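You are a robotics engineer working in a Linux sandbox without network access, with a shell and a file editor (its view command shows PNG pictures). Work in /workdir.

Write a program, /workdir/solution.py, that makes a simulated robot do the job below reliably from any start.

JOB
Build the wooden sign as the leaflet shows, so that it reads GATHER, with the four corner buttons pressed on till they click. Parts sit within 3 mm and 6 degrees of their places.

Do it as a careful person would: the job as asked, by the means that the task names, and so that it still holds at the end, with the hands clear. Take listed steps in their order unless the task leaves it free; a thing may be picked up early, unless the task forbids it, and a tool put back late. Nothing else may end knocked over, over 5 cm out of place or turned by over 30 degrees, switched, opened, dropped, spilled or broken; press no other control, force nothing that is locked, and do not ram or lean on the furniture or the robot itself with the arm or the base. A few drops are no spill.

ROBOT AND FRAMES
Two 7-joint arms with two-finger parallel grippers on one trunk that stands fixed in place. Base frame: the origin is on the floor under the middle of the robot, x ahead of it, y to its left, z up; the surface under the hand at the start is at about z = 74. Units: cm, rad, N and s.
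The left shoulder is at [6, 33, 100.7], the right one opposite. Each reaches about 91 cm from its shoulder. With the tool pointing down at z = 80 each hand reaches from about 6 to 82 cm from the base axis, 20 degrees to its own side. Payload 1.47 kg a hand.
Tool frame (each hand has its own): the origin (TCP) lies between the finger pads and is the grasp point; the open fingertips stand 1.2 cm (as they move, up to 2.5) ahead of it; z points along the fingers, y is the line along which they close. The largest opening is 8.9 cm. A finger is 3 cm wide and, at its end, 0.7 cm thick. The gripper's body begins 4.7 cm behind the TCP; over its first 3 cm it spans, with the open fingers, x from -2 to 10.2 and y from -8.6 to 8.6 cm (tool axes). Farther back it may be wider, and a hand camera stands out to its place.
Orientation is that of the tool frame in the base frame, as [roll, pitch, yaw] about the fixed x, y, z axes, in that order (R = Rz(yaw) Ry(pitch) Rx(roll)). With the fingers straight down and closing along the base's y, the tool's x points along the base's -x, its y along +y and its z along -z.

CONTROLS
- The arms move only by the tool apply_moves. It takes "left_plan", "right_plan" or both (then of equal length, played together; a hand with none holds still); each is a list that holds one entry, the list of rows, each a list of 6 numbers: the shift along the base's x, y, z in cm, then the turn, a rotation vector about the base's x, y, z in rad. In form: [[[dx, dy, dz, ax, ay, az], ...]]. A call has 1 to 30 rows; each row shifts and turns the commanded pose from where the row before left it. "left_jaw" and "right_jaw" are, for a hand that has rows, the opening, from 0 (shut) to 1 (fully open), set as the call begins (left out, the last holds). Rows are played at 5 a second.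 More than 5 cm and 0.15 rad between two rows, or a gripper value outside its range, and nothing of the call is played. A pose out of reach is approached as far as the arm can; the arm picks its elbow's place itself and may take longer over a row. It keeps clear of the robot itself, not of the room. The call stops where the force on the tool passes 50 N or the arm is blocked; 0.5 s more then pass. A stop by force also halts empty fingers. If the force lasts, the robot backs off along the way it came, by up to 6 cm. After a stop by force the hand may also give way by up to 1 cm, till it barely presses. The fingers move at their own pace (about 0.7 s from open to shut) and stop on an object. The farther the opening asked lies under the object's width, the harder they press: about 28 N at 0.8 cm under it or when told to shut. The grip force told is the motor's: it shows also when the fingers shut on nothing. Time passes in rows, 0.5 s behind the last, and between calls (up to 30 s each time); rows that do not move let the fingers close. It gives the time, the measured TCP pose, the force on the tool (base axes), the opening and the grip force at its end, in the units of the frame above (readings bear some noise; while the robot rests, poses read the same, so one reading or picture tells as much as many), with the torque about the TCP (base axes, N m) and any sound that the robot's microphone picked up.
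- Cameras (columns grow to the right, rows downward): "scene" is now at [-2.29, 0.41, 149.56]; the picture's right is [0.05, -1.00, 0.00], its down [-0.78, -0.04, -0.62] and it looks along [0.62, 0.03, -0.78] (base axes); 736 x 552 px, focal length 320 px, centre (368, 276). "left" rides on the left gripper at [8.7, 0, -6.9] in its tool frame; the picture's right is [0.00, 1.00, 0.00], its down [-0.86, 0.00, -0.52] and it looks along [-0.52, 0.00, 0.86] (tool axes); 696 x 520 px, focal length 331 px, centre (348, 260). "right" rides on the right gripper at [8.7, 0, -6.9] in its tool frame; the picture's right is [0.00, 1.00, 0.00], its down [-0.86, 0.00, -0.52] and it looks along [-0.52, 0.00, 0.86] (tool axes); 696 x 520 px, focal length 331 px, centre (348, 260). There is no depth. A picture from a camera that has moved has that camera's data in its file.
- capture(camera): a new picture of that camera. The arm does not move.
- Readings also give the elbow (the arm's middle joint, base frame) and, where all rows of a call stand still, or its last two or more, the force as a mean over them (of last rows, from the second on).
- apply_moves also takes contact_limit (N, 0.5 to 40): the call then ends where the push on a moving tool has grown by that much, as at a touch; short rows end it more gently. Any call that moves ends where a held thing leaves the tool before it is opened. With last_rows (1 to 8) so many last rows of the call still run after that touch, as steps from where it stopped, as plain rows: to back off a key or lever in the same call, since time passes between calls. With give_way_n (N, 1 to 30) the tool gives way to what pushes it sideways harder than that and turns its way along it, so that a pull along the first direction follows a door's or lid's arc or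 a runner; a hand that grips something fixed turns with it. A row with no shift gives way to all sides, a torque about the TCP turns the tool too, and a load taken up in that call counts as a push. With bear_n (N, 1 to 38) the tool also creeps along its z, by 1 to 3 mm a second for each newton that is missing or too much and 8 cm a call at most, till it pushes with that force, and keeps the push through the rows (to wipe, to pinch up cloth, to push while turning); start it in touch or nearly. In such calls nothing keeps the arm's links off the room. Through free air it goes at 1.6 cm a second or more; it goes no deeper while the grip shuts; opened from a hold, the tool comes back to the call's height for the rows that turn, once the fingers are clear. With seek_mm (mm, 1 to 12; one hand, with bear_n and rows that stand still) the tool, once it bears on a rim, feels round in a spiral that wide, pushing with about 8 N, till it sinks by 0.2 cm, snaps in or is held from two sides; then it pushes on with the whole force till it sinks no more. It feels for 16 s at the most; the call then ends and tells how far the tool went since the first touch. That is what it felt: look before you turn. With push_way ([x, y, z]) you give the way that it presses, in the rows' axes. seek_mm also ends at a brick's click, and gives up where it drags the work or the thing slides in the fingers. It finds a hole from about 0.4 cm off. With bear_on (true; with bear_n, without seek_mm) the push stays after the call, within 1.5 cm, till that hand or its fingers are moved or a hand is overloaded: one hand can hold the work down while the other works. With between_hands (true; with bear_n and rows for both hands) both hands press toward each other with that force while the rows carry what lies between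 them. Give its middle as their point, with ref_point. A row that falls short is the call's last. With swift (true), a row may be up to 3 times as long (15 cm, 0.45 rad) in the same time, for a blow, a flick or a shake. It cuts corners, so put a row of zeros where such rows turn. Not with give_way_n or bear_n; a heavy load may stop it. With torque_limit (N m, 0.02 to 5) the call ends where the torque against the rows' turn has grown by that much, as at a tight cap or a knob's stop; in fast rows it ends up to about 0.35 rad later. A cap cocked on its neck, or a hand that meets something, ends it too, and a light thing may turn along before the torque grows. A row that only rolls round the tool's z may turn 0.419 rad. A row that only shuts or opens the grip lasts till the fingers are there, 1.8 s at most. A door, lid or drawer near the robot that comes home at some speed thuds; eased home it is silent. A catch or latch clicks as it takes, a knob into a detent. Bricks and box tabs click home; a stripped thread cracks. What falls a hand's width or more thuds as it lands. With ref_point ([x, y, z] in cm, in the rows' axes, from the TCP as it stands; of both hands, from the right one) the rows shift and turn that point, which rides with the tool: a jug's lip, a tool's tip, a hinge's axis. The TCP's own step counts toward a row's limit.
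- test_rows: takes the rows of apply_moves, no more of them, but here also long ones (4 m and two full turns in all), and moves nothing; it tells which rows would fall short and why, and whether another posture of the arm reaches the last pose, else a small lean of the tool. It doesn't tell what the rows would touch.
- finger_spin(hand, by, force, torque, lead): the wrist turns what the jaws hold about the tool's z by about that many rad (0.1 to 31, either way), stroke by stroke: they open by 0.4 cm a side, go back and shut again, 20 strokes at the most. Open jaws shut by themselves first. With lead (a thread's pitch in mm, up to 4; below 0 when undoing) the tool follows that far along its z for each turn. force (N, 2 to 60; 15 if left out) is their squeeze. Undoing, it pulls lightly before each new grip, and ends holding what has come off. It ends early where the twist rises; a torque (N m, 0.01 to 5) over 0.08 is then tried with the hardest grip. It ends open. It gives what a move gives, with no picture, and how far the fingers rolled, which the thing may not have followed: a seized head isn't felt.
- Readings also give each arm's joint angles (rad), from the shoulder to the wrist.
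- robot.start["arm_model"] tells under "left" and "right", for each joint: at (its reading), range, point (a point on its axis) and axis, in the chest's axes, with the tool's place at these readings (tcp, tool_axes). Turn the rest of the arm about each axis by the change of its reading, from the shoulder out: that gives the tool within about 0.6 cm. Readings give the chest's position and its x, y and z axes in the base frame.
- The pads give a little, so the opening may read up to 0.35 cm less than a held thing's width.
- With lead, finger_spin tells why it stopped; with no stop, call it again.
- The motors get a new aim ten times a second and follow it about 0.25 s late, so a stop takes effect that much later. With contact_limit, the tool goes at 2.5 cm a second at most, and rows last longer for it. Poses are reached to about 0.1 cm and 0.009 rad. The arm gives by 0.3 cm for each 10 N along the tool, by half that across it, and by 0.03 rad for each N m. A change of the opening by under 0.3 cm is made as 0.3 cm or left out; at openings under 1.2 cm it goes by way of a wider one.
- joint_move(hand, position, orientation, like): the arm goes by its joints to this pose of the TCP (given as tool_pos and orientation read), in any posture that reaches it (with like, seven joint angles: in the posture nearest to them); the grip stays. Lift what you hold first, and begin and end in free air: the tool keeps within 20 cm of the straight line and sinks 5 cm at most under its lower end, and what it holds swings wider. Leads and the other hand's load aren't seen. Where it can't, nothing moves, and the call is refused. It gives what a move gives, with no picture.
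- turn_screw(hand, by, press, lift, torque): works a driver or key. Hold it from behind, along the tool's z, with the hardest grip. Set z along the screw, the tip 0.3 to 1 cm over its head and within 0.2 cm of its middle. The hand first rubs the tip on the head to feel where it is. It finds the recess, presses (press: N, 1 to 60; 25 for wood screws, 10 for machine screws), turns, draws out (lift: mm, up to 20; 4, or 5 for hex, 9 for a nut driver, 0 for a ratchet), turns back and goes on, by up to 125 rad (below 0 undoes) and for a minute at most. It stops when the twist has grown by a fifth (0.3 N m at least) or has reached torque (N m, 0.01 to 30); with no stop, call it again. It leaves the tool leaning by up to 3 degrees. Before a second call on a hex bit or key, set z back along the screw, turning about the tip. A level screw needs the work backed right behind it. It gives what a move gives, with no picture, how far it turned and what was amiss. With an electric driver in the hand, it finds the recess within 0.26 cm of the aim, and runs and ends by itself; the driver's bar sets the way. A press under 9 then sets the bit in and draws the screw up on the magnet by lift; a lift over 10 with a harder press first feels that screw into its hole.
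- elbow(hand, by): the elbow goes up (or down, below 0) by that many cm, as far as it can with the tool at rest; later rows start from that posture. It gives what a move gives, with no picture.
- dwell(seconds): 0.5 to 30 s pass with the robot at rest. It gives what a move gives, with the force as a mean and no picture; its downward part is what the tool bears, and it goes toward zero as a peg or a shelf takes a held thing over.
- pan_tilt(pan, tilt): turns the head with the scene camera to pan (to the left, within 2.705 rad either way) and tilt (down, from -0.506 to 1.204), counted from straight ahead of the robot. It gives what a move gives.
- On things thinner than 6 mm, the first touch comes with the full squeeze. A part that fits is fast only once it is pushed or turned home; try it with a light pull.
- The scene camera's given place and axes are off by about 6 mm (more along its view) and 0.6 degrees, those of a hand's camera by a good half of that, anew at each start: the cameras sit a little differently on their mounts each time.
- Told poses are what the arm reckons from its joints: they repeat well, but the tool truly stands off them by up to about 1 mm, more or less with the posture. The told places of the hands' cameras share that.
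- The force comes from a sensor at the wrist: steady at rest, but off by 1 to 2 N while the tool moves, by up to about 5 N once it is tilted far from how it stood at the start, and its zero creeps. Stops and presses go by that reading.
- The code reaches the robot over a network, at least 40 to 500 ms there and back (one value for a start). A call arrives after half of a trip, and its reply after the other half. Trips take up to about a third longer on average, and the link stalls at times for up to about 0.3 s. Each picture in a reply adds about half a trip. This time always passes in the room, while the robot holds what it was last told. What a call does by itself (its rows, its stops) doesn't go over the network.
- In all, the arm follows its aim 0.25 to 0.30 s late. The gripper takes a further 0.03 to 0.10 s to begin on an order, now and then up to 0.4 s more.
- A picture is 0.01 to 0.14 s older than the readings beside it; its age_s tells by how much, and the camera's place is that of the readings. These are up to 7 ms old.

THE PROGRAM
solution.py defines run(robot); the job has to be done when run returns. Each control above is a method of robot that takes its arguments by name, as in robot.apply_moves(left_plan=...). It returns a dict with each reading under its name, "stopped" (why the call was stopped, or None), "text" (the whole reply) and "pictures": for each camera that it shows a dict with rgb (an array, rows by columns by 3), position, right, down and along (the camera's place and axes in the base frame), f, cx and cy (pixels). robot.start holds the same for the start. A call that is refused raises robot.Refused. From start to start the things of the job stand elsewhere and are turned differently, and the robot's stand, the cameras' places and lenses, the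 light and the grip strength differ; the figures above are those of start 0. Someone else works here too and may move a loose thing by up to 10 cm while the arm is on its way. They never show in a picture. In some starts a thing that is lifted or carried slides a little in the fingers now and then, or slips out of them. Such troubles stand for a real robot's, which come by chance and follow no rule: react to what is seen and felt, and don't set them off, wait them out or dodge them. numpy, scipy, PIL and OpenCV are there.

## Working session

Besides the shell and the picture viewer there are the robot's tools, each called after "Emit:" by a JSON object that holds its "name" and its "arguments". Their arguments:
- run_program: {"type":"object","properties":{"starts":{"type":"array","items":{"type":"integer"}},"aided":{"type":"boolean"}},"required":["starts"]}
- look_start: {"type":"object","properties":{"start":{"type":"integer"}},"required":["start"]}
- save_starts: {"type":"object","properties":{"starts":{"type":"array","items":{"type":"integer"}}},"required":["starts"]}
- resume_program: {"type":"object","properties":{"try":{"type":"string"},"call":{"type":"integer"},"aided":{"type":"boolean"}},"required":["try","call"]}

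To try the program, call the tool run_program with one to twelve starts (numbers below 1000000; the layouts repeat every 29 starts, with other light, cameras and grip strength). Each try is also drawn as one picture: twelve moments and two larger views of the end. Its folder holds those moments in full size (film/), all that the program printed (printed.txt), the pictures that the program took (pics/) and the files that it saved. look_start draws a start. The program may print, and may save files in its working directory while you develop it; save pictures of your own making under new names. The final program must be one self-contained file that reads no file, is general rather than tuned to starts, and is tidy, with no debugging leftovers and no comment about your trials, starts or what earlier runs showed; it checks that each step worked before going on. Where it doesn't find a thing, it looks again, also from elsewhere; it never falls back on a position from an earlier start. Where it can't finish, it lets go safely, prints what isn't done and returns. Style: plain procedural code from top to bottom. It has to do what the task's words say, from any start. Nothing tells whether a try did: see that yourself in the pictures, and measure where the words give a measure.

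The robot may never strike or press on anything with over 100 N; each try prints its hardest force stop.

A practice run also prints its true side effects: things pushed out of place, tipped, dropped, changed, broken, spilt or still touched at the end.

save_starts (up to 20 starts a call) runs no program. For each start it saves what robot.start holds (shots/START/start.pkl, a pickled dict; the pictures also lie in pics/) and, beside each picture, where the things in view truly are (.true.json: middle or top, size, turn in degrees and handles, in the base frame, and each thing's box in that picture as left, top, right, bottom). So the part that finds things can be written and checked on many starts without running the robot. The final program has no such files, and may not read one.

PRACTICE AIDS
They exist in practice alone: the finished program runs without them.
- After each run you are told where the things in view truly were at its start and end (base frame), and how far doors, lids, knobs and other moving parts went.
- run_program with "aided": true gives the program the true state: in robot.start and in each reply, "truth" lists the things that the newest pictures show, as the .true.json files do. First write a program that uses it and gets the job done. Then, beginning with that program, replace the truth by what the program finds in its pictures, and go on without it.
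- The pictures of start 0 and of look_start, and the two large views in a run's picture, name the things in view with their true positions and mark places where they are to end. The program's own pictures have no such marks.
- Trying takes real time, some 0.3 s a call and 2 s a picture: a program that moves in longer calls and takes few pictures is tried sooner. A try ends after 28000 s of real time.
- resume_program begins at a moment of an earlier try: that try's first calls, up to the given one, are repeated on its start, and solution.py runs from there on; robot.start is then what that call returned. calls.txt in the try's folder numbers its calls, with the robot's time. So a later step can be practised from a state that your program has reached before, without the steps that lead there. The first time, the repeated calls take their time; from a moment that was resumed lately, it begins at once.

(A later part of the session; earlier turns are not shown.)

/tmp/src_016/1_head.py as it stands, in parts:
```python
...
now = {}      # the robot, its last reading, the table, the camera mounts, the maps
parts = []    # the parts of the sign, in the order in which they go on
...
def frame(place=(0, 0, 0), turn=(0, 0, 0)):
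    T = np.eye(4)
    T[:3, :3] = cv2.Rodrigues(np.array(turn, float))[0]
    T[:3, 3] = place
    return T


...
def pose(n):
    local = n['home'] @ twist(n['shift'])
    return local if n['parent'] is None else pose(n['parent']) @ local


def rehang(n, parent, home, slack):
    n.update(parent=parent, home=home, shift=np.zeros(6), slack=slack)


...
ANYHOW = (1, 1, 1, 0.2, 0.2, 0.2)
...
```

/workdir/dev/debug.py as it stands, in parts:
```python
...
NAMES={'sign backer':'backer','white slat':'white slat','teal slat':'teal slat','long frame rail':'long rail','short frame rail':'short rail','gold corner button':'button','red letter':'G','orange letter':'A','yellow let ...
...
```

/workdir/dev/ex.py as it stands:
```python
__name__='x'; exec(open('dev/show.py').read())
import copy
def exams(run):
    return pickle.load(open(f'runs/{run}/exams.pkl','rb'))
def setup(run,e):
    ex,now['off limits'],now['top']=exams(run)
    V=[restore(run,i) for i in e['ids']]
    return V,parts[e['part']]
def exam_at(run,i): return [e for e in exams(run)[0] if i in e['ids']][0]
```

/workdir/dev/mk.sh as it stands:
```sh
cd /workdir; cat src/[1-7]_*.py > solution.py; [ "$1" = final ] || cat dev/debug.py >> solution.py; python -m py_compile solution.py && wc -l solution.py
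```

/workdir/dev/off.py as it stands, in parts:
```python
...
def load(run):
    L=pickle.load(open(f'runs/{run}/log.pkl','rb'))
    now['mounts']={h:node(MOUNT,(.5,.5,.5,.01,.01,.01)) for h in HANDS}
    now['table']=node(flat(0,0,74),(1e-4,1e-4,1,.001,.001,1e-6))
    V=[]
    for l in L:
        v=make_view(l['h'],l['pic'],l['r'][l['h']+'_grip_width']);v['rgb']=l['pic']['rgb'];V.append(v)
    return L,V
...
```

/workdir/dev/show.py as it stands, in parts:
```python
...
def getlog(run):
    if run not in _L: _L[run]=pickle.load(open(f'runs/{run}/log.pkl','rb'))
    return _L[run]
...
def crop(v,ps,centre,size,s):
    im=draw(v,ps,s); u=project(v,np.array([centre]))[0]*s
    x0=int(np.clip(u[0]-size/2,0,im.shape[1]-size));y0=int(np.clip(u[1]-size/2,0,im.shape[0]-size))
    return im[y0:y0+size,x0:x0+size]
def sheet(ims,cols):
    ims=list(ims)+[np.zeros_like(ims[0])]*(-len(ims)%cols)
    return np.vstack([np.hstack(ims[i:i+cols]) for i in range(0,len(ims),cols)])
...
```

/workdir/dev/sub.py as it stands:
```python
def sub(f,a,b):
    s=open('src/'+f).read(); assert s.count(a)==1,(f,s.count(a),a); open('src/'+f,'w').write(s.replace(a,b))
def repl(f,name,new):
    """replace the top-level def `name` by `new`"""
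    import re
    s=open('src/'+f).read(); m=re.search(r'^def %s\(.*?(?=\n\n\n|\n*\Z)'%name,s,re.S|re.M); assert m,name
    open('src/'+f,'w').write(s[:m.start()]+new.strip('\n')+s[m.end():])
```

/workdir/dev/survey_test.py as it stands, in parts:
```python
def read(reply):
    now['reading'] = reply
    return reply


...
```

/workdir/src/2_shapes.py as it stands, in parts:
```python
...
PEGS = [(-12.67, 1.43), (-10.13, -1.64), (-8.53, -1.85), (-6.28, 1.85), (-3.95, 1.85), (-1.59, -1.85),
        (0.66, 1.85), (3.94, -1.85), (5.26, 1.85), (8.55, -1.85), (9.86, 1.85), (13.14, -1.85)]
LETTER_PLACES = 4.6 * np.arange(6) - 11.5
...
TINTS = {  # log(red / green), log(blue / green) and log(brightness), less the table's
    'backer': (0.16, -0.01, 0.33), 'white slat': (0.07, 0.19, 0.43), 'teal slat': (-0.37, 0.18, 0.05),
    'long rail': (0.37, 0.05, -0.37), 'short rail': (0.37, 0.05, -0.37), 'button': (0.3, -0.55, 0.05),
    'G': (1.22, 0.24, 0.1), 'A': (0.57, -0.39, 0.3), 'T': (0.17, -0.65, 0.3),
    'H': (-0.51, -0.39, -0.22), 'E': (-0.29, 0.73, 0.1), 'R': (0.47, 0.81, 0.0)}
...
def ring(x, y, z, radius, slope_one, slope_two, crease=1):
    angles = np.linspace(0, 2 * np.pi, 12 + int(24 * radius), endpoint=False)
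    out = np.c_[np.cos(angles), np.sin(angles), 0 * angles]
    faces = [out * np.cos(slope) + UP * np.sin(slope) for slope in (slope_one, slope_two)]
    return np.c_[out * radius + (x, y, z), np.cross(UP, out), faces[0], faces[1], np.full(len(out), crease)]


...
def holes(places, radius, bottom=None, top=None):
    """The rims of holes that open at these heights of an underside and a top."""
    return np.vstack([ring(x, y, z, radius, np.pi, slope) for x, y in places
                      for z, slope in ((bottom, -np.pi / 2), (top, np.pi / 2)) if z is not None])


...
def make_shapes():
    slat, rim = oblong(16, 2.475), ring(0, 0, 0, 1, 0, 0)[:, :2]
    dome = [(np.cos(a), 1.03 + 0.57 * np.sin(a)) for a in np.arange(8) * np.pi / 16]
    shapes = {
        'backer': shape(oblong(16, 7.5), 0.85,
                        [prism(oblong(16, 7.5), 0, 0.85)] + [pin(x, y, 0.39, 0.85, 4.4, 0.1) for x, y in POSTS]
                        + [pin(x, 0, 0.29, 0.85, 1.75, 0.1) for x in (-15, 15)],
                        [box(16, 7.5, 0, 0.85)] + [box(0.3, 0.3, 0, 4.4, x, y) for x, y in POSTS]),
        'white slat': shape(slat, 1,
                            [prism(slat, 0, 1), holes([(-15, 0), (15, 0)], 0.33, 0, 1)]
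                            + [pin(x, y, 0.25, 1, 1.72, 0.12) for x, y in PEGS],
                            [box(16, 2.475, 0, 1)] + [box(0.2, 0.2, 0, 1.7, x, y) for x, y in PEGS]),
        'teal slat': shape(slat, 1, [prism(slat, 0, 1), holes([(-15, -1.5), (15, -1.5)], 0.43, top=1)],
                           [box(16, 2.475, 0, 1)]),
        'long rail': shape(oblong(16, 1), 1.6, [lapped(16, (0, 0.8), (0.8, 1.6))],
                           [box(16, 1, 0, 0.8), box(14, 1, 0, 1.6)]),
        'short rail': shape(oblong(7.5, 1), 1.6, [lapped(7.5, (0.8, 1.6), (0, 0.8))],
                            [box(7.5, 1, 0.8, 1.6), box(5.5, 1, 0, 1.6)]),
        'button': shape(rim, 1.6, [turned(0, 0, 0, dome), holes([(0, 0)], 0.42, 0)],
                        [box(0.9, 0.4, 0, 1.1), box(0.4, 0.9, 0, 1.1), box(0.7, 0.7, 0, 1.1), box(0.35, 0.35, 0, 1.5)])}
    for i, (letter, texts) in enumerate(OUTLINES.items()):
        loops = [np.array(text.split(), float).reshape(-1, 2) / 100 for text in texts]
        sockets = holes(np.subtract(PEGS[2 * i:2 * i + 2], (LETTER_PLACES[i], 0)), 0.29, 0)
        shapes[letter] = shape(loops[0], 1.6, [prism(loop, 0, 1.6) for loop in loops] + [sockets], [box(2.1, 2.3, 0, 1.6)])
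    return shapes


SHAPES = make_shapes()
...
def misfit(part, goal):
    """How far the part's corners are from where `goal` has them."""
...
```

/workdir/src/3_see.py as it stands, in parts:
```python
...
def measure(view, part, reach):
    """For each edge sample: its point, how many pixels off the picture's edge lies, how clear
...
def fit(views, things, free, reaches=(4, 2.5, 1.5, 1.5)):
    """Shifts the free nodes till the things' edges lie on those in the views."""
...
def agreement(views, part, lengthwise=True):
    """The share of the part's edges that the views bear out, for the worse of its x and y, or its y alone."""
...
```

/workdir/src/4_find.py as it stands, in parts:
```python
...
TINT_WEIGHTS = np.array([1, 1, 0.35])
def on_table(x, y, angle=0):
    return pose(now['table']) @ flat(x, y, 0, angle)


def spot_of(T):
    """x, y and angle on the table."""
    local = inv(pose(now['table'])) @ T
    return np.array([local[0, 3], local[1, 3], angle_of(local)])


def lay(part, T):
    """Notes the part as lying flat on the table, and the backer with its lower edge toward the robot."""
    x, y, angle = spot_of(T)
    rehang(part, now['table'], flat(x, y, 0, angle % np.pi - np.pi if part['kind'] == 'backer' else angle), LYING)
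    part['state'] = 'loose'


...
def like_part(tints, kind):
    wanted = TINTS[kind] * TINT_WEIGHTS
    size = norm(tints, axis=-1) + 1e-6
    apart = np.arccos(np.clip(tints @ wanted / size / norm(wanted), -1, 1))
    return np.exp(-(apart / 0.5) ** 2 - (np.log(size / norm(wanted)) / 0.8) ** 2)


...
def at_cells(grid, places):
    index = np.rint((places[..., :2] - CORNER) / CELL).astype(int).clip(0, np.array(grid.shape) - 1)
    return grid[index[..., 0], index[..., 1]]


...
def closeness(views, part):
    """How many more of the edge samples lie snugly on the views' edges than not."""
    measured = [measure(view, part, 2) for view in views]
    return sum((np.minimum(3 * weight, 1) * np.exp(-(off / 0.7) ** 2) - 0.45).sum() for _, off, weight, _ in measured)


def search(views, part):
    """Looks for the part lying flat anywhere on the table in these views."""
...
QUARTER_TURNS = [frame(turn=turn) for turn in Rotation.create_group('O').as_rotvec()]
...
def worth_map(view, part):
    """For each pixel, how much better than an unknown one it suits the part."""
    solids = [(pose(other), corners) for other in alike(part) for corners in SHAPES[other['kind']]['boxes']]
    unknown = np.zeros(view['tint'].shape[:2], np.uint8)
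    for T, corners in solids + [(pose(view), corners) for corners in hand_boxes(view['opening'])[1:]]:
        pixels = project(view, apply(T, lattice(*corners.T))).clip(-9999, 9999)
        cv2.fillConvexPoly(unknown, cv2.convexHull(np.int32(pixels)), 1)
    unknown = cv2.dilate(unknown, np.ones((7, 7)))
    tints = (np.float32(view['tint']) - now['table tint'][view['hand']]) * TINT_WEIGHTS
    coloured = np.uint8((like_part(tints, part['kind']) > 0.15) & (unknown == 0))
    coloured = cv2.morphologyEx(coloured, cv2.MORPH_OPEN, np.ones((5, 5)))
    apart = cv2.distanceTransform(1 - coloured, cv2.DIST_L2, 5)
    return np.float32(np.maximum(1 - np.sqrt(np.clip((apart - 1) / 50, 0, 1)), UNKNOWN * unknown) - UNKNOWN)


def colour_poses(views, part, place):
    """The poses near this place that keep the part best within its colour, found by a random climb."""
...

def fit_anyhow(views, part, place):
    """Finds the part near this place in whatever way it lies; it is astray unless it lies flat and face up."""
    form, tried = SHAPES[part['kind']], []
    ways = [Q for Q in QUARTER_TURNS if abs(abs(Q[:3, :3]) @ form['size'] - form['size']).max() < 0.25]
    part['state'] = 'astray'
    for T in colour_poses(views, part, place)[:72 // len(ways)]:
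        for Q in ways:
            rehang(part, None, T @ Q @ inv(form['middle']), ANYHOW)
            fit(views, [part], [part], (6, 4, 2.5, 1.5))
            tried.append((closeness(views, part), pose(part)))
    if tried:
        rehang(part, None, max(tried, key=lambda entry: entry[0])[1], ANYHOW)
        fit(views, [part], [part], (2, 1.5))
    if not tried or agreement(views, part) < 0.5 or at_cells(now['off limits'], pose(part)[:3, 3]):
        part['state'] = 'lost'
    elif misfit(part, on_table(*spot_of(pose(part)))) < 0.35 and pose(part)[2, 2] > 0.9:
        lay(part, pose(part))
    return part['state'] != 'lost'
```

```bash
cd /workdir && mv dev/inject.py dev/inject_off.py && sh dev/mk.sh && cat dev/off.py && ls runs && python - <<'E'
import pickle,glob,numpy as np
np.set_printoptions(precision=2,suppress=True)
for f in sorted(glob.glob('runs/017*/exams.pkl')):
    ex=pickle.load(open(f,'rb'))[0]
    print(f,len(ex))
e=ex[0]
print(e['truth'][:3])
E
```

```text
1719 solution.py
import sys,pickle,glob,json,time,os
sys.path.insert(0,'dev')
from layouts import things
for f in sorted(glob.glob('src/[1-7]_*.py')): exec(compile(open(f).read(),f,'exec'))
np.set_printoptions(precision=3,suppress=True,linewidth=170)
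now['wall']=55
def load(run):
    L=pickle.load(open(f'runs/{run}/log.pkl','rb'))
    now['mounts']={h:node(MOUNT,(.5,.5,.5,.01,.01,.01)) for h in HANDS}
    now['table']=node(flat(0,0,74),(1e-4,1e-4,1,.001,.001,1e-6))
    V=[]
    for l in L:
        v=make_view(l['h'],l['pic'],l['r'][l['h']+'_grip_width']);v['rgb']=l['pic']['rgb'];V.append(v)
    return L,V
def draw(v,ps,s=1.5):
    im=cv2.resize(v['rgb'][...,::-1],None,fx=s,fy=s,interpolation=cv2.INTER_CUBIC)
    for p in ps:
        P,off,w,_=measure(v,p,2)
        for u,o,k in zip(project(v,P),off,w): cv2.circle(im,(int((u[0]*s-.5)*16),int((u[1]*s-.5)*16)),12,(255,0,255) if k>.1 and abs(o)<1 else (255,255,0),-1,cv2.LINE_AA,4)
    return im
RUNS=sorted(os.path.basename(r) for r in glob.glob('runs/01[01]_*'))
NAMES={'sign backer':'backer','white slat':'white slat','teal slat':'teal slat','long frame rail':'long rail','short frame rail':'short rail','gold corner button':'button','red letter':'G','orange letter':'A','yellow letter':'T','green letter':'H','blue letter':'E','purple letter':'R'}
def newparts():
    now["keep clear"]=0
    parts.clear()
    for k in ['backer','white slat']+['teal slat','long rail','short rail']*2+['button']*4+list('GATHER'): parts.append(node(np.eye(4),LYING,kind=k,state="lost",failures=0))
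def check(s):
    out=[]
    T=things(s%29)
    for p in parts:
        if p['state']=='lost': out.append(p['kind']+' LOST');continue
        x=spot_of(pose(p));c=[t for t in T if NAMES[t['name']]==p['kind']]
        t=min(c,key=lambda t:norm(x[:2]-t['centre'][:2]));d=norm(x[:2]-t['centre'][:2])
        a=wrap(x[2]-np.radians(t['yaw'])-(np.pi/2 if p['kind']=='short rail' else 0))
        if p['kind'] in('backer','long rail','short rail'): a=wrap(2*a)/2
        if p['kind']=='button': a=0
        if d>.15 or abs(a)>.03: out.append(f"{p['kind']} {x[:2].round(1)} d{d:.2f} a{np.degrees(a):.0f}")
    return out
002_start1
004_start0
005_start2
006_start2
007_start2
008_start2
009_start2
010_start22
010_start4
011_start30
011_start32
011_start38
011_start43
011_start44
011_start46
011_start47
011_start55
012_start2
012_start47
013_start1
013_start13
013_start2
013_start3
013_start47
013_start7
014_start3
015_start13
016_start0
016_start10
016_start11
016_start12
016_start14
016_start24
016_start27
016_start4
016_start5
016_start6
016_start8
016_start9
017_start1
017_start2
017_start3
017_start4
017_start5
017_start6
runs/017_start1/exams.pkl 15
runs/017_start2/exams.pkl 34
runs/017_start3/exams.pkl 14
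runs/017_start4/exams.pkl 24
runs/017_start5/exams.pkl 23
runs/017_start6/exams.pkl 4
[{'name': 'sign backer', 'centre': [49.3, 4.2, 76.2], 'size': [32.0, 15.0, 4.4], 'yaw': -89.0, 'tilt': 0, 'foot_top_z': [74.0, 78.4]}, {'name': 'teal slat', 'centre': [54.3, 4.3, 75.4], 'size': [32.0, 4.9, 1.0], 'yaw': 91.0, 'tilt': 0, 'foot_top_z': [74.9, 75.9]}, {'name': 'long frame rail', 'centre': [55.8, 4.3, 76.7], 'size': [32.0, 2.0, 1.6], 'yaw': -89.0, 'tilt': 0, 'foot_top_z': [75.9, 77.5]}]
```

```bash
cd /workdir && cat > dev/exall.py <<'E'
exec(open('dev/ex.py').read())
def truth_of(e,part):
    c=[t for t in e['truth'] or [] if NAMES.get(t['name'])==part['kind']]
    # those not explained by other known parts
    others=[(pose(p)@SHAPES[p['kind']]['middle'])[:3,3] for p in parts if p is not part and p['kind']==part['kind'] and p['state']!='lost']
    c=[t for t in c if all(norm(np.array(t['centre'])-o)>.8 for o in others)]
    return min(c,key=lambda t:norm(np.array(t['centre'][:2])-e['place'])) if c else None
if len(sys.argv)>1 and sys.argv[1]=='list':
  for run in ['017_start%d'%i for i in range(1,7)]:
    for e in exams(run)[0]:
        st=getlog(run)[e['ids'][-1]]['state']; parts[:]=st['parts']; part=parts[e['part']]
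        t=truth_of(e,part); m=(e['T']@SHAPES[part['kind']]['middle'])[:3,3]
        print(run[-1],e['ids'][0],part['kind'][:7],'at',e['place'].round(0),'ok' if e['ok'] else '--', t and (t['centre'],t['tilt']), (m.round(1),int(np.degrees(np.arccos(e['T'][2,2].clip(-1,1))))) if e['ok'] else '')
E
python dev/exall.py list 2>&1 | sed 's/array//g'
```

```text
1 42 white s at [62. 34.] -- ([62.0, 33.9, 74.8], 0) 
1 46 white s at [61. 34.] -- ([62.0, 33.9, 74.8], 0) 
1 50 white s at [68. 34.] -- ([62.0, 33.9, 74.8], 0) 
1 54 white s at [54. 34.] -- ([62.0, 33.9, 74.8], 0) 
1 96 teal sl at [52. -0.] ok ([55.2, -1.1, 76.1], 20) (([55.3, -1.1, 76.1]), 20)
1 100 teal sl at [64. 12.] ok ([64.0, 12.0, 74.5], 0) (([64. , 12. , 74.5]), 0)
1 172 long ra at [55. 44.] ok ([55.4, 44.0, 74.8], 0) (([55.4, 44. , 74.7]), 0)
1 211 short r at [ 58. -48.] ok ([57.7, -48.3, 74.8], 0) (([ 57.8, -48.3,  74.8]), 0)
1 227 short r at [ 63. -13.] ok ([63.0, -12.9, 74.8], 0) (([ 63. , -13. ,  74.8]), 0)
1 260 button at [ 63. -32.] ok None (([ 62.6, -32.4,  75. ]), 84)
1 264 button at [ 64. -32.] ok None (([ 64.4, -31.6,  74.8]), 0)
1 327 H at [52. -4.] -- ([51.6, -3.8, 77.1], 12) 
1 331 H at [52. -4.] ok ([51.6, -3.8, 77.1], 12) (([51.6, -3.8, 77.1]), 11)
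1 335 H at [ 63. -10.] ok ([62.8, -11.9, 74.8], 0) (([ 62.9, -12. ,  74.8]), 0)
1 366 R at [ 51. -39.] ok ([50.8, -39.3, 74.8], 0) (([ 50.8, -39.4,  74.8]), 0)
2 39 white s at [60. -2.] -- ([60.4, -1.7, 76.2], 2) 
2 43 white s at [60. -0.] -- ([60.4, -1.7, 76.2], 2) 
2 47 white s at [61. -8.] -- ([60.4, -1.7, 76.2], 2) 
2 51 white s at [60.  7.] -- ([60.4, -1.7, 76.2], 2) 
2 67 white s at [60. -2.] ok ([60.4, -1.7, 76.2], 2) (([60.3, -1.7, 75.9]), 178)
2 71 white s at [58. 32.] -- ([57.9, 32.4, 74.8], 0) 
2 83 white s at [58. 32.] -- ([57.9, 32.4, 74.8], 0) 
2 87 white s at [62. 32.] -- ([57.9, 32.4, 74.8], 0) 
2 91 white s at [55. 32.] -- ([57.9, 32.4, 74.8], 0) 
2 95 white s at [69. 30.] -- ([57.9, 32.4, 74.8], 0) 
2 121 white s at [64. 29.] -- ([63.8, 29.3, 74.8], 0) 
2 125 white s at [70. 28.] ok ([63.8, 29.3, 74.8], 0) (([63.8, 29.3, 74.5]), 179)
2 129 white s at [62. 29.] -- ([62.1, 28.3, 74.8], 0) 
2 141 white s at [62. 28.] -- ([62.1, 28.3, 74.8], 0) 
2 145 white s at [66. 29.] -- ([62.1, 28.3, 74.8], 0) 
2 149 white s at [59. 28.] -- ([62.1, 28.3, 74.8], 0) 
2 153 white s at [73. 31.] -- ([62.1, 28.3, 74.8], 0) 
2 209 teal sl at [54. -4.] ok ([53.7, -4.1, 76.1], 17) (([53.6, -4.1, 76.1]), 17)
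2 213 teal sl at [61. 22.] ok ([60.9, 22.0, 74.5], 0) (([60.9, 22. , 74.5]), 0)
2 263 long ra at [ 59. -43.] ok ([59.3, -42.9, 74.8], 0) (([ 59.3, -42.8,  74.8]), 0)
2 293 short r at [61. 10.] ok ([61.0, 10.2, 77.7], 10) (([61. , 10.3, 77.7]), 10)
2 297 short r at [62. 20.] -- ([61.9, 20.0, 74.8], 0) 
2 309 short r at [62. 20.] -- ([61.9, 20.0, 74.8], 0) 
2 313 short r at [62. 20.] -- ([61.9, 20.0, 74.8], 0) 
2 317 short r at [56. 22.] -- ([61.9, 20.0, 74.8], 0) 
2 321 short r at [69. 18.] ok ([61.9, 20.0, 74.8], 0) (([61.9, 20. , 74.8]), 0)
2 352 button at [91.  4.] -- ([-96.2, -137.0, 1.0], 90) 
2 356 button at [ 53. -33.] -- ([-96.2, -137.0, 1.0], 90) 
2 360 button at [79.  2.] -- ([-96.2, -137.0, 1.0], 90) 
2 364 button at [ 85. -10.] -- ([-96.2, -137.0, 1.0], 90) 
2 380 button at [91.  4.] -- ([-96.2, -137.0, 1.0], 90) 
2 384 button at [79.  2.] -- ([-96.2, -137.0, 1.0], 90) 
2 388 button at [ 76. -46.] -- ([-96.2, -137.0, 1.0], 90) 
2 392 button at [ 60. -34.] -- ([-96.2, -137.0, 1.0], 90) 
3 48 white s at [70. 43.] -- ([69.6, 42.5, 74.8], 0) 
3 52 white s at [76. 41.] -- ([69.6, 42.5, 74.8], 0) 
3 56 white s at [69. 42.] -- ([69.6, 42.5, 74.8], 0) 
3 60 white s at [83. 39.] -- ([69.6, 42.5, 74.8], 0) 
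3 98 teal sl at [65. -4.] ok ([68.4, -4.7, 75.6], 173) (([68.4, -4.7, 75.4]), 7)
3 110 teal sl at [67. -2.] ok ([66.6, -1.9, 75.5], 170) (([66.6, -1.9, 75.4]), 9)
3 122 teal sl at [67.  1.] ok ([66.6, 1.0, 75.5], 170) (([66.6,  1.1, 75.3]), 10)
3 126 teal sl at [66. 21.] ok ([66.1, 20.9, 74.5], 180) (([66.1, 21. , 74.4]), 0)
3 140 teal sl at [62. 60.] ok ([62.0, 60.0, 74.5], 0) (([61.9, 60. , 74.4]), 0)
3 180 long ra at [65. -5.] ok ([64.6, -4.6, 76.7], 0) (([64.6, -4.6, 76.6]), 0)
3 184 long ra at [45. 14.] ok ([44.9, 13.9, 74.8], 0) (([44.9, 13.9, 74.7]), 0)
3 240 short r at [51. 19.] ok ([50.9, 18.7, 74.8], 0) (([50.8, 18.7, 74.7]), 0)
3 328 H at [60. -8.] ok ([59.7, -7.7, 77.2], 12) (([59.7, -7.6, 77. ]), 11)
3 332 H at [46. -5.] ok ([45.8, -5.1, 74.8], 0) (([45.8, -5. , 74.7]), 0)
4 51 white s at [49.  4.] ok ([48.8, 4.5, 75.7], 0) (([48.8,  4.5, 75.4]), 0)
4 55 white s at [64. 11.] -- ([64.0, 11.0, 74.8], 0) 
4 67 white s at [64. 11.] -- ([64.0, 11.0, 74.8], 0) 
4 71 white s at [64. 18.] -- ([64.0, 11.0, 74.8], 0) 
4 75 white s at [64. 10.] -- ([64.0, 11.0, 74.8], 0) 
4 79 white s at [64.  3.] ok ([64.0, 11.0, 74.8], 0) (([64. , 11. , 74.5]), 179)
4 83 white s at [65. 17.] -- ([65.1, 17.2, 74.8], 0) 
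4 95 white s at [65. 17.] -- ([65.1, 17.2, 74.8], 0) 
4 99 white s at [65. 18.] -- ([65.1, 17.2, 74.8], 0) 
4 103 white s at [70. 13.] ok ([65.1, 17.2, 74.8], 0) (([65.2, 17.2, 74.5]), 179)
4 107 white s at [65. 19.] -- ([65.3, 19.5, 74.8], 0) 
4 119 white s at [65. 19.] -- ([65.3, 19.5, 74.8], 0) 
4 123 white s at [65. 20.] -- ([65.3, 19.5, 74.8], 0) 
4 127 white s at [71. 16.] ok ([65.3, 19.5, 74.8], 0) (([65.4, 19.5, 74.5]), 0)
4 155 teal sl at [53.  1.] ok ([55.0, 0.1, 75.9], 18) (([55.1,  0.1, 75.9]), 17)
4 159 teal sl at [64. 11.] ok ([64.0, 11.0, 74.5], 0) (([64. , 11. , 74.5]), 0)
4 219 long ra at [ 61. -37.] -- ([51.6, -67.3, 0.8], 0) 
4 223 long ra at [ 72. -12.] -- ([51.6, -67.3, 0.8], 0) 
4 227 long ra at [77. -7.] -- ([51.6, -67.3, 0.8], 0) 
4 231 long ra at [ 74. -18.] -- ([51.6, -67.3, 0.8], 0) 
4 247 long ra at [ 61. -37.] -- ([51.6, -67.3, 0.8], 0) 
4 251 long ra at [ 72. -10.] -- ([51.6, -67.3, 0.8], 0) 
4 255 long ra at [78. -7.] -- ([51.6, -67.3, 0.8], 0) 
4 259 long ra at [ 67. -15.] -- ([51.6, -67.3, 0.8], 0) 
5 51 teal sl at [62. 49.] ok ([62.1, 48.5, 74.5], 0) (([62.1, 48.5, 74.4]), 0)
5 117 long ra at [56. 36.] -- ([55.6, 36.2, 74.8], 0) 
5 121 long ra at [55. 36.] -- ([55.6, 36.2, 74.8], 0) 
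5 125 long ra at [62. 36.] -- ([55.6, 36.2, 74.8], 0) 
5 129 long ra at [48. 36.] ok ([55.6, 36.2, 74.8], 0) (([55.6, 36.2, 74.7]), 0)
5 187 button at [52. 20.] ok None (([51.7, 20.3, 74.7]), 178)
5 191 button at [52. 20.] ok None (([49.6, 19.7, 74.7]), 178)
5 195 button at [48. 20.] ok None (([48.6, 19.8, 74.9]), 89)
5 199 button at [48. 20.] ok None (([47.5, 20.3, 74.7]), 0)
5 252 G at [54. 12.] ok ([54.1, 11.2, 78.0], 42) (([54.1, 11.2, 77.9]), 41)
5 256 G at [55. 20.] ok ([55.0, 19.9, 74.8], 0) (([55. , 19.9, 74.7]), 0)
5 294 H at [ 54. -49.] ok ([53.9, -48.9, 74.8], 180) (([ 53.9, -49. ,  74.7]), 0)
5 327 H at [ 55. -24.] ok None (([ 55. , -23.9,  74.7]), 0)
5 362 H at [ 55. -24.] ok None (([ 55. , -24.1,  74.7]), 0)
5 395 H at [ 54. -24.] ok ([54.0, -24.0, 74.8], 180) (([ 54. , -24.1,  74.7]), 0)
5 428 H at [ 55. -24.] ok ([55.0, -23.9, 74.8], 180) (([ 55. , -24. ,  74.7]), 0)
5 467 H at [ 54. -24.] ok ([54.0, -24.0, 74.8], 180) (([ 54. , -24.1,  74.7]), 0)
5 506 H at [ 58. -24.] ok ([58.0, -23.9, 74.8], 180) (([ 58. , -24. ,  74.7]), 0)
5 541 H at [ 55. -24.] ok None (([ 55. , -24.1,  74.7]), 0)
5 575 H at [ 57. -24.] ok ([57.0, -23.9, 74.8], 180) (([ 57. , -24. ,  74.7]), 0)
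5 609 H at [ 54. -24.] ok ([54.0, -24.0, 74.8], 180) (([ 53.9, -24. ,  74.7]), 0)
5 647 H at [ 58. -25.] ok None (([ 57.9, -25.1,  74.7]), 0)
5 685 H at [ 58. -24.] ok ([58.0, -24.1, 74.8], 180) (([ 58. , -24.1,  74.7]), 0)
6 138 button at [ 62. -27.] ok None (([ 62. , -27. ,  74.8]), 0)
6 223 R at [ 54. -34.] ok ([53.6, -34.2, 74.8], 180) (([ 53.7, -34.1,  74.8]), 179)
6 227 R at [ 53. -33.] ok ([53.2, -34.0, 75.9], 90) (([ 53.2, -33.9,  75.9]), 90)
6 231 R at [ 53. -33.] ok ([53.1, -32.8, 74.8], 0) (([ 53.1, -32.7,  74.8]), 0)
```

```bash
cd /workdir && cat > /tmp/a.py <<'E'
exec(open('dev/exall.py').read())
ims=[]
for run,i in [('017_start5',294),('017_start5',428),('017_start4',79),('017_start2',67)]:
    e=exam_at(run,i); V,part=setup(run,e); form=SHAPES[part['kind']]
    part['state']='astray'
    ways = [Q for Q in QUARTER_TURNS if abs(abs(Q[:3, :3]) @ form['size'] - form['size']).max() < 0.25]
    res=[]
    for Q in ways:
        rehang(part,None,e['T']@form['middle']@Q@inv(form['middle']),ANYHOW)
        fit(V,[part],[part],(6,4,2.5,1.5))
        n=sum(len(measure(v,part,2)[0]) for v in V)
        res.append((closeness(V,part),pose(part)))
        print(run,i,part['kind'],'up %.2f'%pose(part)[2,2],'close %.0f'%res[-1][0],'n',n,'agree %.2f'%agreement(V,part))
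    res=[r for r in res if r[1][2,2]*e['T'][2,2]<0]
    rehang(part,None,max(res,key=lambda r:r[0])[1],ANYHOW)
    ims+=[crop(v,[part],(pose(part)@form['middle'])[:3,3],380,3) for v in V]
cv2.imwrite('/tmp/o.png',sheet(ims,4))
E
python /tmp/a.py
```

```text
017_start5 294 H up -1.00 close 198 n 912 agree 0.81
017_start5 294 H up -1.00 close 209 n 912 agree 0.83
017_start5 294 H up 1.00 close 205 n 768 agree 0.83
017_start5 294 H up 1.00 close 216 n 768 agree 0.85
017_start5 294 H up 1.00 close -197 n 768 agree 0.18
017_start5 294 H up 1.00 close -196 n 768 agree 0.19
017_start5 294 H up -1.00 close -262 n 912 agree 0.14
017_start5 294 H up -1.00 close -261 n 912 agree 0.14
017_start5 428 H up -1.00 close 199 n 893 agree 0.83
017_start5 428 H up -1.00 close 214 n 893 agree 0.86
017_start5 428 H up 1.00 close 203 n 749 agree 0.82
017_start5 428 H up 1.00 close 220 n 749 agree 0.85
017_start5 428 H up 1.00 close -189 n 755 agree 0.19
017_start5 428 H up 1.00 close -189 n 755 agree 0.19
017_start5 428 H up -1.00 close -281 n 904 agree 0.13
017_start5 428 H up -1.00 close -281 n 904 agree 0.13
017_start4 79 white slat up 1.00 close -11 n 1851 agree 0.47
017_start4 79 white slat up 1.00 close 628 n 1864 agree 0.96
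017_start4 79 white slat up -1.00 close 283 n 812 agree 0.93
017_start4 79 white slat up -1.00 close 282 n 812 agree 0.93
017_start2 67 white slat up 1.00 close -100 n 2210 agree 0.39
017_start2 67 white slat up 1.00 close 527 n 2199 agree 0.93
017_start2 67 white slat up -1.00 close 284 n 1022 agree 0.81
017_start2 67 white slat up -1.00 close 285 n 1023 agree 0.80
```

View /tmp/o.png

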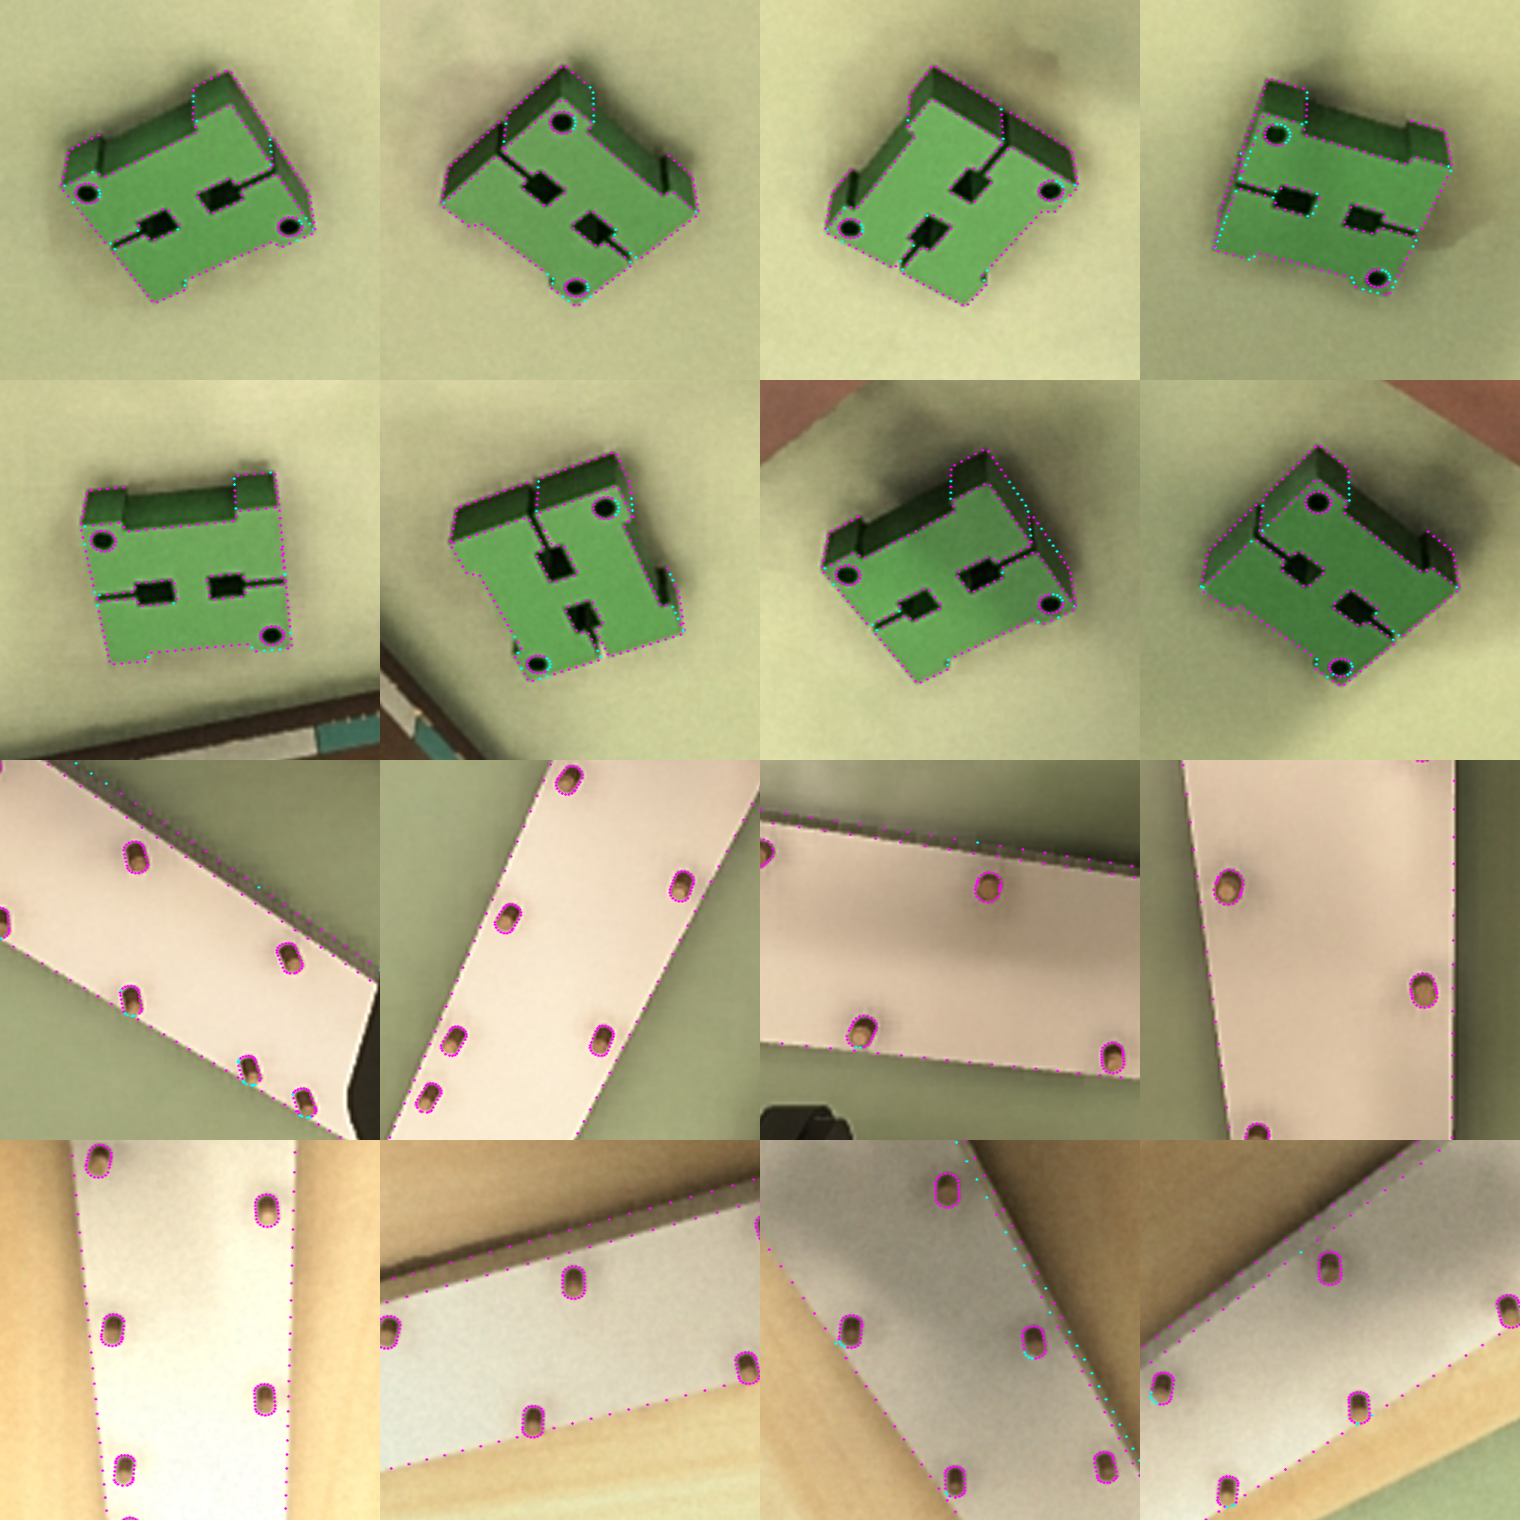

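```bash
cd /workdir && cat > /tmp/a.py <<'E'
exec(open('dev/exall.py').read())
for run,i in [('017_start5',294),('017_start5',428),('017_start6',223)]:
    e=exam_at(run,i); V,part=setup(run,e); form=SHAPES[part['kind']]
    part['state']='astray'
    k='GATHER'.index(part['kind'])
    ways = [Q for Q in QUARTER_TURNS if abs(abs(Q[:3, :3]) @ form['size'] - form['size']).max() < 0.25]
    base=form['edges'][:-2*len(ring(0,0,0,.29,0,0))]
    for r in (.2,.22,.24,.25,.26,.27,.29):
      form['edges']=np.vstack([base,holes(np.subtract(PEGS[2 * k:2 * k + 2], (LETTER_PLACES[k], 0)), r, 0)])
      res=[]
      for Q in ways:
        rehang(part,None,e['T']@form['middle']@Q@inv(form['middle']),ANYHOW)
        fit(V,[part],[part],(6,4,2.5,1.5))
        res.append((round(closeness(V,part)),round(pose(part)[2,2])))
      print(run,i,r,sorted(res)[::-1][:4])
E
python /tmp/a.py
```

```text
017_start5 294 0.2 [(247, -1), (235, -1), (216, 1), (205, 1)]
017_start5 294 0.22 [(268, -1), (256, -1), (216, 1), (205, 1)]
017_start5 294 0.24 [(269, -1), (258, -1), (216, 1), (205, 1)]
017_start5 294 0.25 [(266, -1), (255, -1), (216, 1), (205, 1)]
017_start5 294 0.26 [(255, -1), (241, -1), (216, 1), (205, 1)]
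017_start5 294 0.27 [(240, -1), (228, -1), (216, 1), (205, 1)]
017_start5 294 0.29 [(216, 1), (209, -1), (205, 1), (198, -1)]
017_start5 428 0.2 [(245, -1), (229, -1), (220, 1), (203, 1)]
017_start5 428 0.22 [(271, -1), (253, -1), (220, 1), (203, 1)]
017_start5 428 0.24 [(277, -1), (261, -1), (220, 1), (203, 1)]
017_start5 428 0.25 [(274, -1), (257, -1), (220, 1), (203, 1)]
017_start5 428 0.26 [(263, -1), (247, -1), (220, 1), (203, 1)]
017_start5 428 0.27 [(249, -1), (233, -1), (220, 1), (203, 1)]
017_start5 428 0.29 [(220, 1), (214, -1), (203, 1), (199, -1)]
017_start6 223 0.2 [(272, -1), (87, 1), (56, -1), (35, 1)]
017_start6 223 0.22 [(305, -1), (88, -1), (87, 1), (35, 1)]
017_start6 223 0.24 [(318, -1), (99, -1), (87, 1), (35, 1)]
017_start6 223 0.25 [(317, -1), (98, -1), (87, 1), (35, 1)]
017_start6 223 0.26 [(305, -1), (87, 1), (86, -1), (35, 1)]
017_start6 223 0.27 [(286, -1), (87, 1), (68, -1), (35, 1)]
017_start6 223 0.29 [(248, -1), (87, 1), (35, 1), (34, -1)]
```

```bash
cd /workdir && cat dev/sub.py && python - <<'E'
exec(open('dev/sub.py').read())
sub('src/2_shapes.py','(LETTER_PLACES[i], 0)), 0.29, 0)','(LETTER_PLACES[i], 0)), 0.24, 0)')
sub('src/4_find.py',"""    tints = (np.float32(view['tint']) - now['table tint'][view['hand']]) * TINT_WEIGHTS
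    coloured = np.uint8((like_part(tints, part['kind']) > 0.15) & (unknown == 0))
""","""    tints, wanted = np.float32(view['tint']) - now['table tint'][view['hand']], TINTS[part['kind']]
    shaded = (norm(tints[..., :2] - wanted[:2], axis=2) < 0.6 * norm(wanted[:2])) & (tints[..., 2] < wanted[2])
    coloured = np.uint8((shaded | (like_part(tints * TINT_WEIGHTS, part['kind']) > 0.15)) & (unknown == 0))
""")
repl('src/4_find.py','fit_anyhow','''def best_way_up(views, part, middles):
    """Fits the part from each of these poses of its middle, in each way up and round that fills
    about the same room; leaves it at the best."""
    form, tried = SHAPES[part['kind']], []
    ways = [Q for Q in QUARTER_TURNS if abs(abs(Q[:3, :3]) @ form['size'] - form['size']).max() < 0.25]
    if 'rail' in part['kind']:
        ways = [frame(turn=(roll, 0, 0)) for roll in np.arange(12) * np.pi / 6]
    for T in middles[:72 // len(ways)]:
        for Q in ways:
            rehang(part, None, T @ Q @ inv(form['middle']), ANYHOW)
            fit(views, [part], [part], (6, 4, 2.5, 1.5))
            tried.append((closeness(views, part), pose(part)))
    rehang(part, None, max(tried, key=lambda entry: entry[0])[1], ANYHOW)


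def fit_anyhow(views, part, place):
    """Finds the part near this place in whatever way it lies; it is astray unless it lies flat and face up."""
    middle = SHAPES[part['kind']]['middle']
    starts = [pose(part) @ middle] if search(views, part) else []
    starts += colour_poses(views, part, place)
    if not starts:
        return False
    part['state'] = 'astray'
    best_way_up(views, part, starts)
    best_way_up(views, part, [pose(part) @ middle])
    if agreement(views, part) < 0.5 or at_cells(now['off limits'], pose(part)[:3, 3]):
        part['state'] = 'lost'
    elif misfit(part, on_table(*spot_of(pose(part)))) < 0.35 and pose(part)[2, 2] > 0.9:
        lay(part, pose(part))
    return part['state'] != 'lost'
''')
E
cat > dev/extest.py <<'E'
sys_argv=__import__('sys').argv; args=sys_argv[1:]; sys_argv[1:]=[]
exec(open('dev/exall.py').read())
SKIP={'017_start2':range(352,400),'017_start4':range(227,260),'017_start5':range(360,700)}
for a in args:
    run,_,ids=a.partition(':')
    for e in exams(run)[0]:
        if e['ids'][0] in SKIP.get(run,()) or ids and str(e['ids'][0]) not in ids.split(','): continue
        V,part=setup(run,e); t=truth_of(e,part); t0=time.time()
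        ok=fit_anyhow(V,part,e['place'])
        m=(pose(part)@SHAPES[part['kind']]['middle'])[:3,3]; tilt=np.degrees(np.arccos(pose(part)[2,2].clip(-1,1)))
        if t is None: tc,tt=((e['T']@SHAPES[part['kind']]['middle'])[:3,3],np.degrees(np.arccos(e['T'][2,2].clip(-1,1)))) if e['ok'] else (np.zeros(3),0)
        else: tc,tt=t['centre'],t['tilt']
        good=ok and norm(m[:2]-tc[:2])<.3 and (abs(tilt-tt)<4 or part['kind']=='teal slat' and abs(180-tilt-tt)<4)
        print(run[-7:],e['ids'][0],part['kind'][:7],'%.1fs'%(time.time()-t0),'%.2f'%agreement(V,part),'good' if good else ('BAD',ok,m.round(1),int(tilt),tc,tt),flush=True)
E
(python dev/extest.py 017_start1 017_start2 017_start6 > /tmp/e1.txt 2>&1 &  OMP_NUM_THREADS=1 python dev/extest.py 017_start3 017_start4 017_start5 > /tmp/e2.txt 2>&1; wait); sleep 20; cat /tmp/e1.txt /tmp/e2.txt | grep -v good; cat /tmp/e1.txt /tmp/e2.txt | grep good | awk '{print $3,$(NF-2),$(NF-1)}' | tr '\n' ';'
```

```text
def sub(f,a,b):
    s=open('src/'+f).read(); assert s.count(a)==1,(f,s.count(a),a); open('src/'+f,'w').write(s.replace(a,b))
def repl(f,name,new):
    """replace the top-level def `name` by `new`"""
    import re
    s=open('src/'+f).read(); m=re.search(r'^def %s\(.*?(?=\n\n\n|\n*\Z)'%name,s,re.S|re.M); assert m,name
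    open('src/'+f,'w').write(s[:m.start()]+new.strip('\n')+s[m.end():])
_start1 42 white s 12.2s 0.04 ('BAD', False, array([60.9, 33.9, 75. ]), 166, [62.0, 33.9, 74.8], 0)
_start1 46 white s 11.9s 0.26 ('BAD', False, array([62. , 33.9, 75. ]), 166, [62.0, 33.9, 74.8], 0)
_start1 50 white s 11.8s 0.38 ('BAD', False, array([62. , 33.9, 75.4]), 179, [62.0, 33.9, 74.8], 0)
_start1 54 white s 11.7s 0.27 ('BAD', False, array([61.3, 33.9, 74.4]), 179, [62.0, 33.9, 74.8], 0)
_start1 331 H 7.1s 0.40 ('BAD', False, array([51.6, -3.8, 76.9]), 29, [51.6, -3.8, 77.1], 12)
_start2 39 white s 11.8s 0.06 ('BAD', False, array([60.2, -0.5, 76. ]), 124, [60.4, -1.7, 76.2], 2)
_start2 43 white s 11.3s 0.13 ('BAD', False, array([60.4, -1.8, 76.1]), 155, [60.4, -1.7, 76.2], 2)
_start2 47 white s 11.3s 0.06 ('BAD', False, array([59.8, -0.8, 76.1]), 145, [60.4, -1.7, 76.2], 2)
_start2 51 white s 10.9s 0.22 ('BAD', False, array([60.4, -1.7, 76.4]), 167, [60.4, -1.7, 76.2], 2)
_start2 67 white s 11.6s 0.80 ('BAD', True, array([60.3, -1.7, 75.9]), 178, [60.4, -1.7, 76.2], 2)
_start2 71 white s 12.1s 0.09 ('BAD', False, array([56.6, 32.6, 74.5]), 179, [57.9, 32.4, 74.8], 0)
_start2 83 white s 12.0s 0.19 ('BAD', False, array([56. , 32.7, 75.1]), 166, [57.9, 32.4, 74.8], 0)
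_start2 87 white s 11.7s 0.09 ('BAD', False, array([57.3, 32.5, 74.5]), 179, [57.9, 32.4, 74.8], 0)
_start2 91 white s 11.9s 0.13 ('BAD', False, array([56.6, 32.6, 74.5]), 179, [57.9, 32.4, 74.8], 0)
_start2 95 white s 10.4s 0.17 ('BAD', False, array([57.7, 32.4, 75.2]), 166, [57.9, 32.4, 74.8], 0)
_start2 121 white s 11.4s 0.05 ('BAD', False, array([65.1, 29.2, 74.5]), 179, [63.8, 29.3, 74.8], 0)
_start2 125 white s 11.6s 0.33 ('BAD', False, array([64. , 29.3, 74.5]), 179, [63.8, 29.3, 74.8], 0)
_start2 129 white s 12.6s 0.25 ('BAD', False, array([62. , 28.3, 75.1]), 165, [62.1, 28.3, 74.8], 0)
_start2 141 white s 12.1s 0.05 ('BAD', False, array([60.8, 28.2, 74.5]), 179, [62.1, 28.3, 74.8], 0)
_start2 145 white s 11.9s 0.04 ('BAD', False, array([60.8, 28.2, 74.5]), 179, [62.1, 28.3, 74.8], 0)
_start2 149 white s 12.2s 0.19 ('BAD', False, array([62.2, 28.3, 75.1]), 166, [62.1, 28.3, 74.8], 0)
_start2 153 white s 11.0s 0.01 ('BAD', False, array([65.8, 28.8, 74.5]), 179, [62.1, 28.3, 74.8], 0)
_start2 297 short r 7.0s 0.22 ('BAD', False, array([62. , 20.2, 75.2]), 124, [61.9, 20.0, 74.8], 0)
_start2 309 short r 7.1s 0.28 ('BAD', False, array([62. , 20. , 75.6]), 52, [61.9, 20.0, 74.8], 0)
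_start2 317 short r 6.8s 0.14 ('BAD', False, array([62. , 20.2, 75.2]), 124, [61.9, 20.0, 74.8], 0)
_start3 48 white s 12.8s 0.67 ('BAD', True, array([69.6, 42.6, 74.4]), 179, [69.6, 42.5, 74.8], 0)
_start3 52 white s 12.0s 0.35 ('BAD', False, array([69.5, 42.5, 74.9]), 167, [69.6, 42.5, 74.8], 0)
_start3 56 white s 12.1s 0.07 ('BAD', False, array([68.9, 42.6, 74.3]), 179, [69.6, 42.5, 74.8], 0)
_start3 60 white s 11.2s 0.05 ('BAD', False, array([91.4, 34.4, 76.9]), 101, [69.6, 42.5, 74.8], 0)
_start3 240 short r 7.0s 0.16 ('BAD', False, array([50.7, 18.5, 75.1]), 58, [50.9, 18.7, 74.8], 0)
_start4 51 white s 12.4s 0.23 ('BAD', False, array([48.8,  4.5, 76. ]), 166, [48.8, 4.5, 75.7], 0)
_start4 55 white s 11.9s 0.03 ('BAD', False, array([64. , 11.9, 74.5]), 179, [64.0, 11.0, 74.8], 0)
_start4 67 white s 11.2s 0.28 ('BAD', False, array([64. , 11.1, 75. ]), 167, [64.0, 11.0, 74.8], 0)
_start4 71 white s 11.8s 0.02 ('BAD', False, array([64. , 14.1, 74.4]), 179, [64.0, 11.0, 74.8], 0)
_start4 75 white s 11.9s 0.90 ('BAD', True, array([64. , 11. , 74.5]), 179, [64.0, 11.0, 74.8], 0)
_start4 79 white s 11.0s 0.08 ('BAD', False, array([64. ,  9.6, 74.5]), 179, [64.0, 11.0, 74.8], 0)
_start4 83 white s 11.4s 0.08 ('BAD', False, array([66. , 16.2, 74.5]), 179, [65.1, 17.2, 74.8], 0)
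_start4 95 white s 11.2s 0.89 ('BAD', True, array([65.2, 17.2, 74.5]), 179, [65.1, 17.2, 74.8], 0)
_start4 99 white s 11.5s 0.09 ('BAD', False, array([64.7, 17.8, 74.4]), 179, [65.1, 17.2, 74.8], 0)
_start4 103 white s 11.2s 0.08 ('BAD', False, array([66. , 16.2, 74.5]), 179, [65.1, 17.2, 74.8], 0)
_start4 107 white s 11.7s 0.06 ('BAD', False, array([64.3, 20.3, 74.5]), 179, [65.3, 19.5, 74.8], 0)
_start4 119 white s 11.9s 0.14 ('BAD', False, array([65.9, 19.1, 74.5]), 179, [65.3, 19.5, 74.8], 0)
_start4 123 white s 11.7s 0.31 ('BAD', False, array([65.3, 19.6, 75. ]), 166, [65.3, 19.5, 74.8], 0)
_start4 127 white s 11.8s 0.24 ('BAD', False, array([65.9, 19.1, 74.4]), 179, [65.3, 19.5, 74.8], 0)
_start4 219 long ra 7.5s 0.23 ('BAD', False, array([ 50.1, -50.9,  77.4]), 93, [51.6, -67.3, 0.8], 0)
_start4 223 long ra 2.7s 0.00 ('BAD', False, array([ 50.6, -54.4,  75.4]), 130, [51.6, -67.3, 0.8], 0)
_start5 117 long ra 8.4s 0.22 ('BAD', False, array([56. , 36.5, 75.1]), 122, [55.6, 36.2, 74.8], 0)
_start5 125 long ra 8.7s 0.28 ('BAD', False, array([55.7, 36.5, 75.1]), 122, [55.6, 36.2, 74.8], 0)
_start5 187 button 5.7s 0.90 ('BAD', True, array([51.7, 20.3, 75.1]), 3, array([51.672, 20.327, 74.691]), np.float64(178.8094658799541))
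_start5 294 H 7.4s 0.80 ('BAD', True, array([ 53.9, -49. ,  74.7]), 0, [53.9, -48.9, 74.8], 180)
teal 8.0s 0.93;teal 8.3s 0.98;long 8.4s 0.77;short 7.0s 0.87;short 7.1s 0.92;button 5.5s 0.86;button 5.4s 0.90;H 7.2s 0.88;H 7.4s 0.88;R 7.3s 0.94;teal 8.2s 0.85;teal 8.5s 0.95;long 8.1s 0.85;short 7.1s 0.88;short 7.0s 0.90;short 6.8s 0.90;button 5.4s 0.86;R 6.9s 0.88;R 6.8s 0.80;R 6.9s 0.86;teal 7.8s 0.95;teal 8.1s 0.83;teal 8.2s 0.88;teal 8.2s 0.92;teal 8.2s 0.77;long 7.8s 0.72;long 8.4s 0.68;H 7.3s 0.77;H 7.6s 0.85;teal 8.6s 0.85;teal 8.5s 0.81;teal 8.2s 0.75;long 8.7s 0.70;long 8.5s 0.73;button 5.9s 0.95;button 5.6s 0.88;button 5.5s 0.92;G 6.6s 0.89;G 6.6s 0.95;H 7.2s 0.85;Traceback (most recent call last):
  File "<stdin>", line 2, in <module>
  File "<string>", line 2, in sub
FileNotFoundError: [Errno 2] No such file or directory: 'src/src/2_shapes.py'
```

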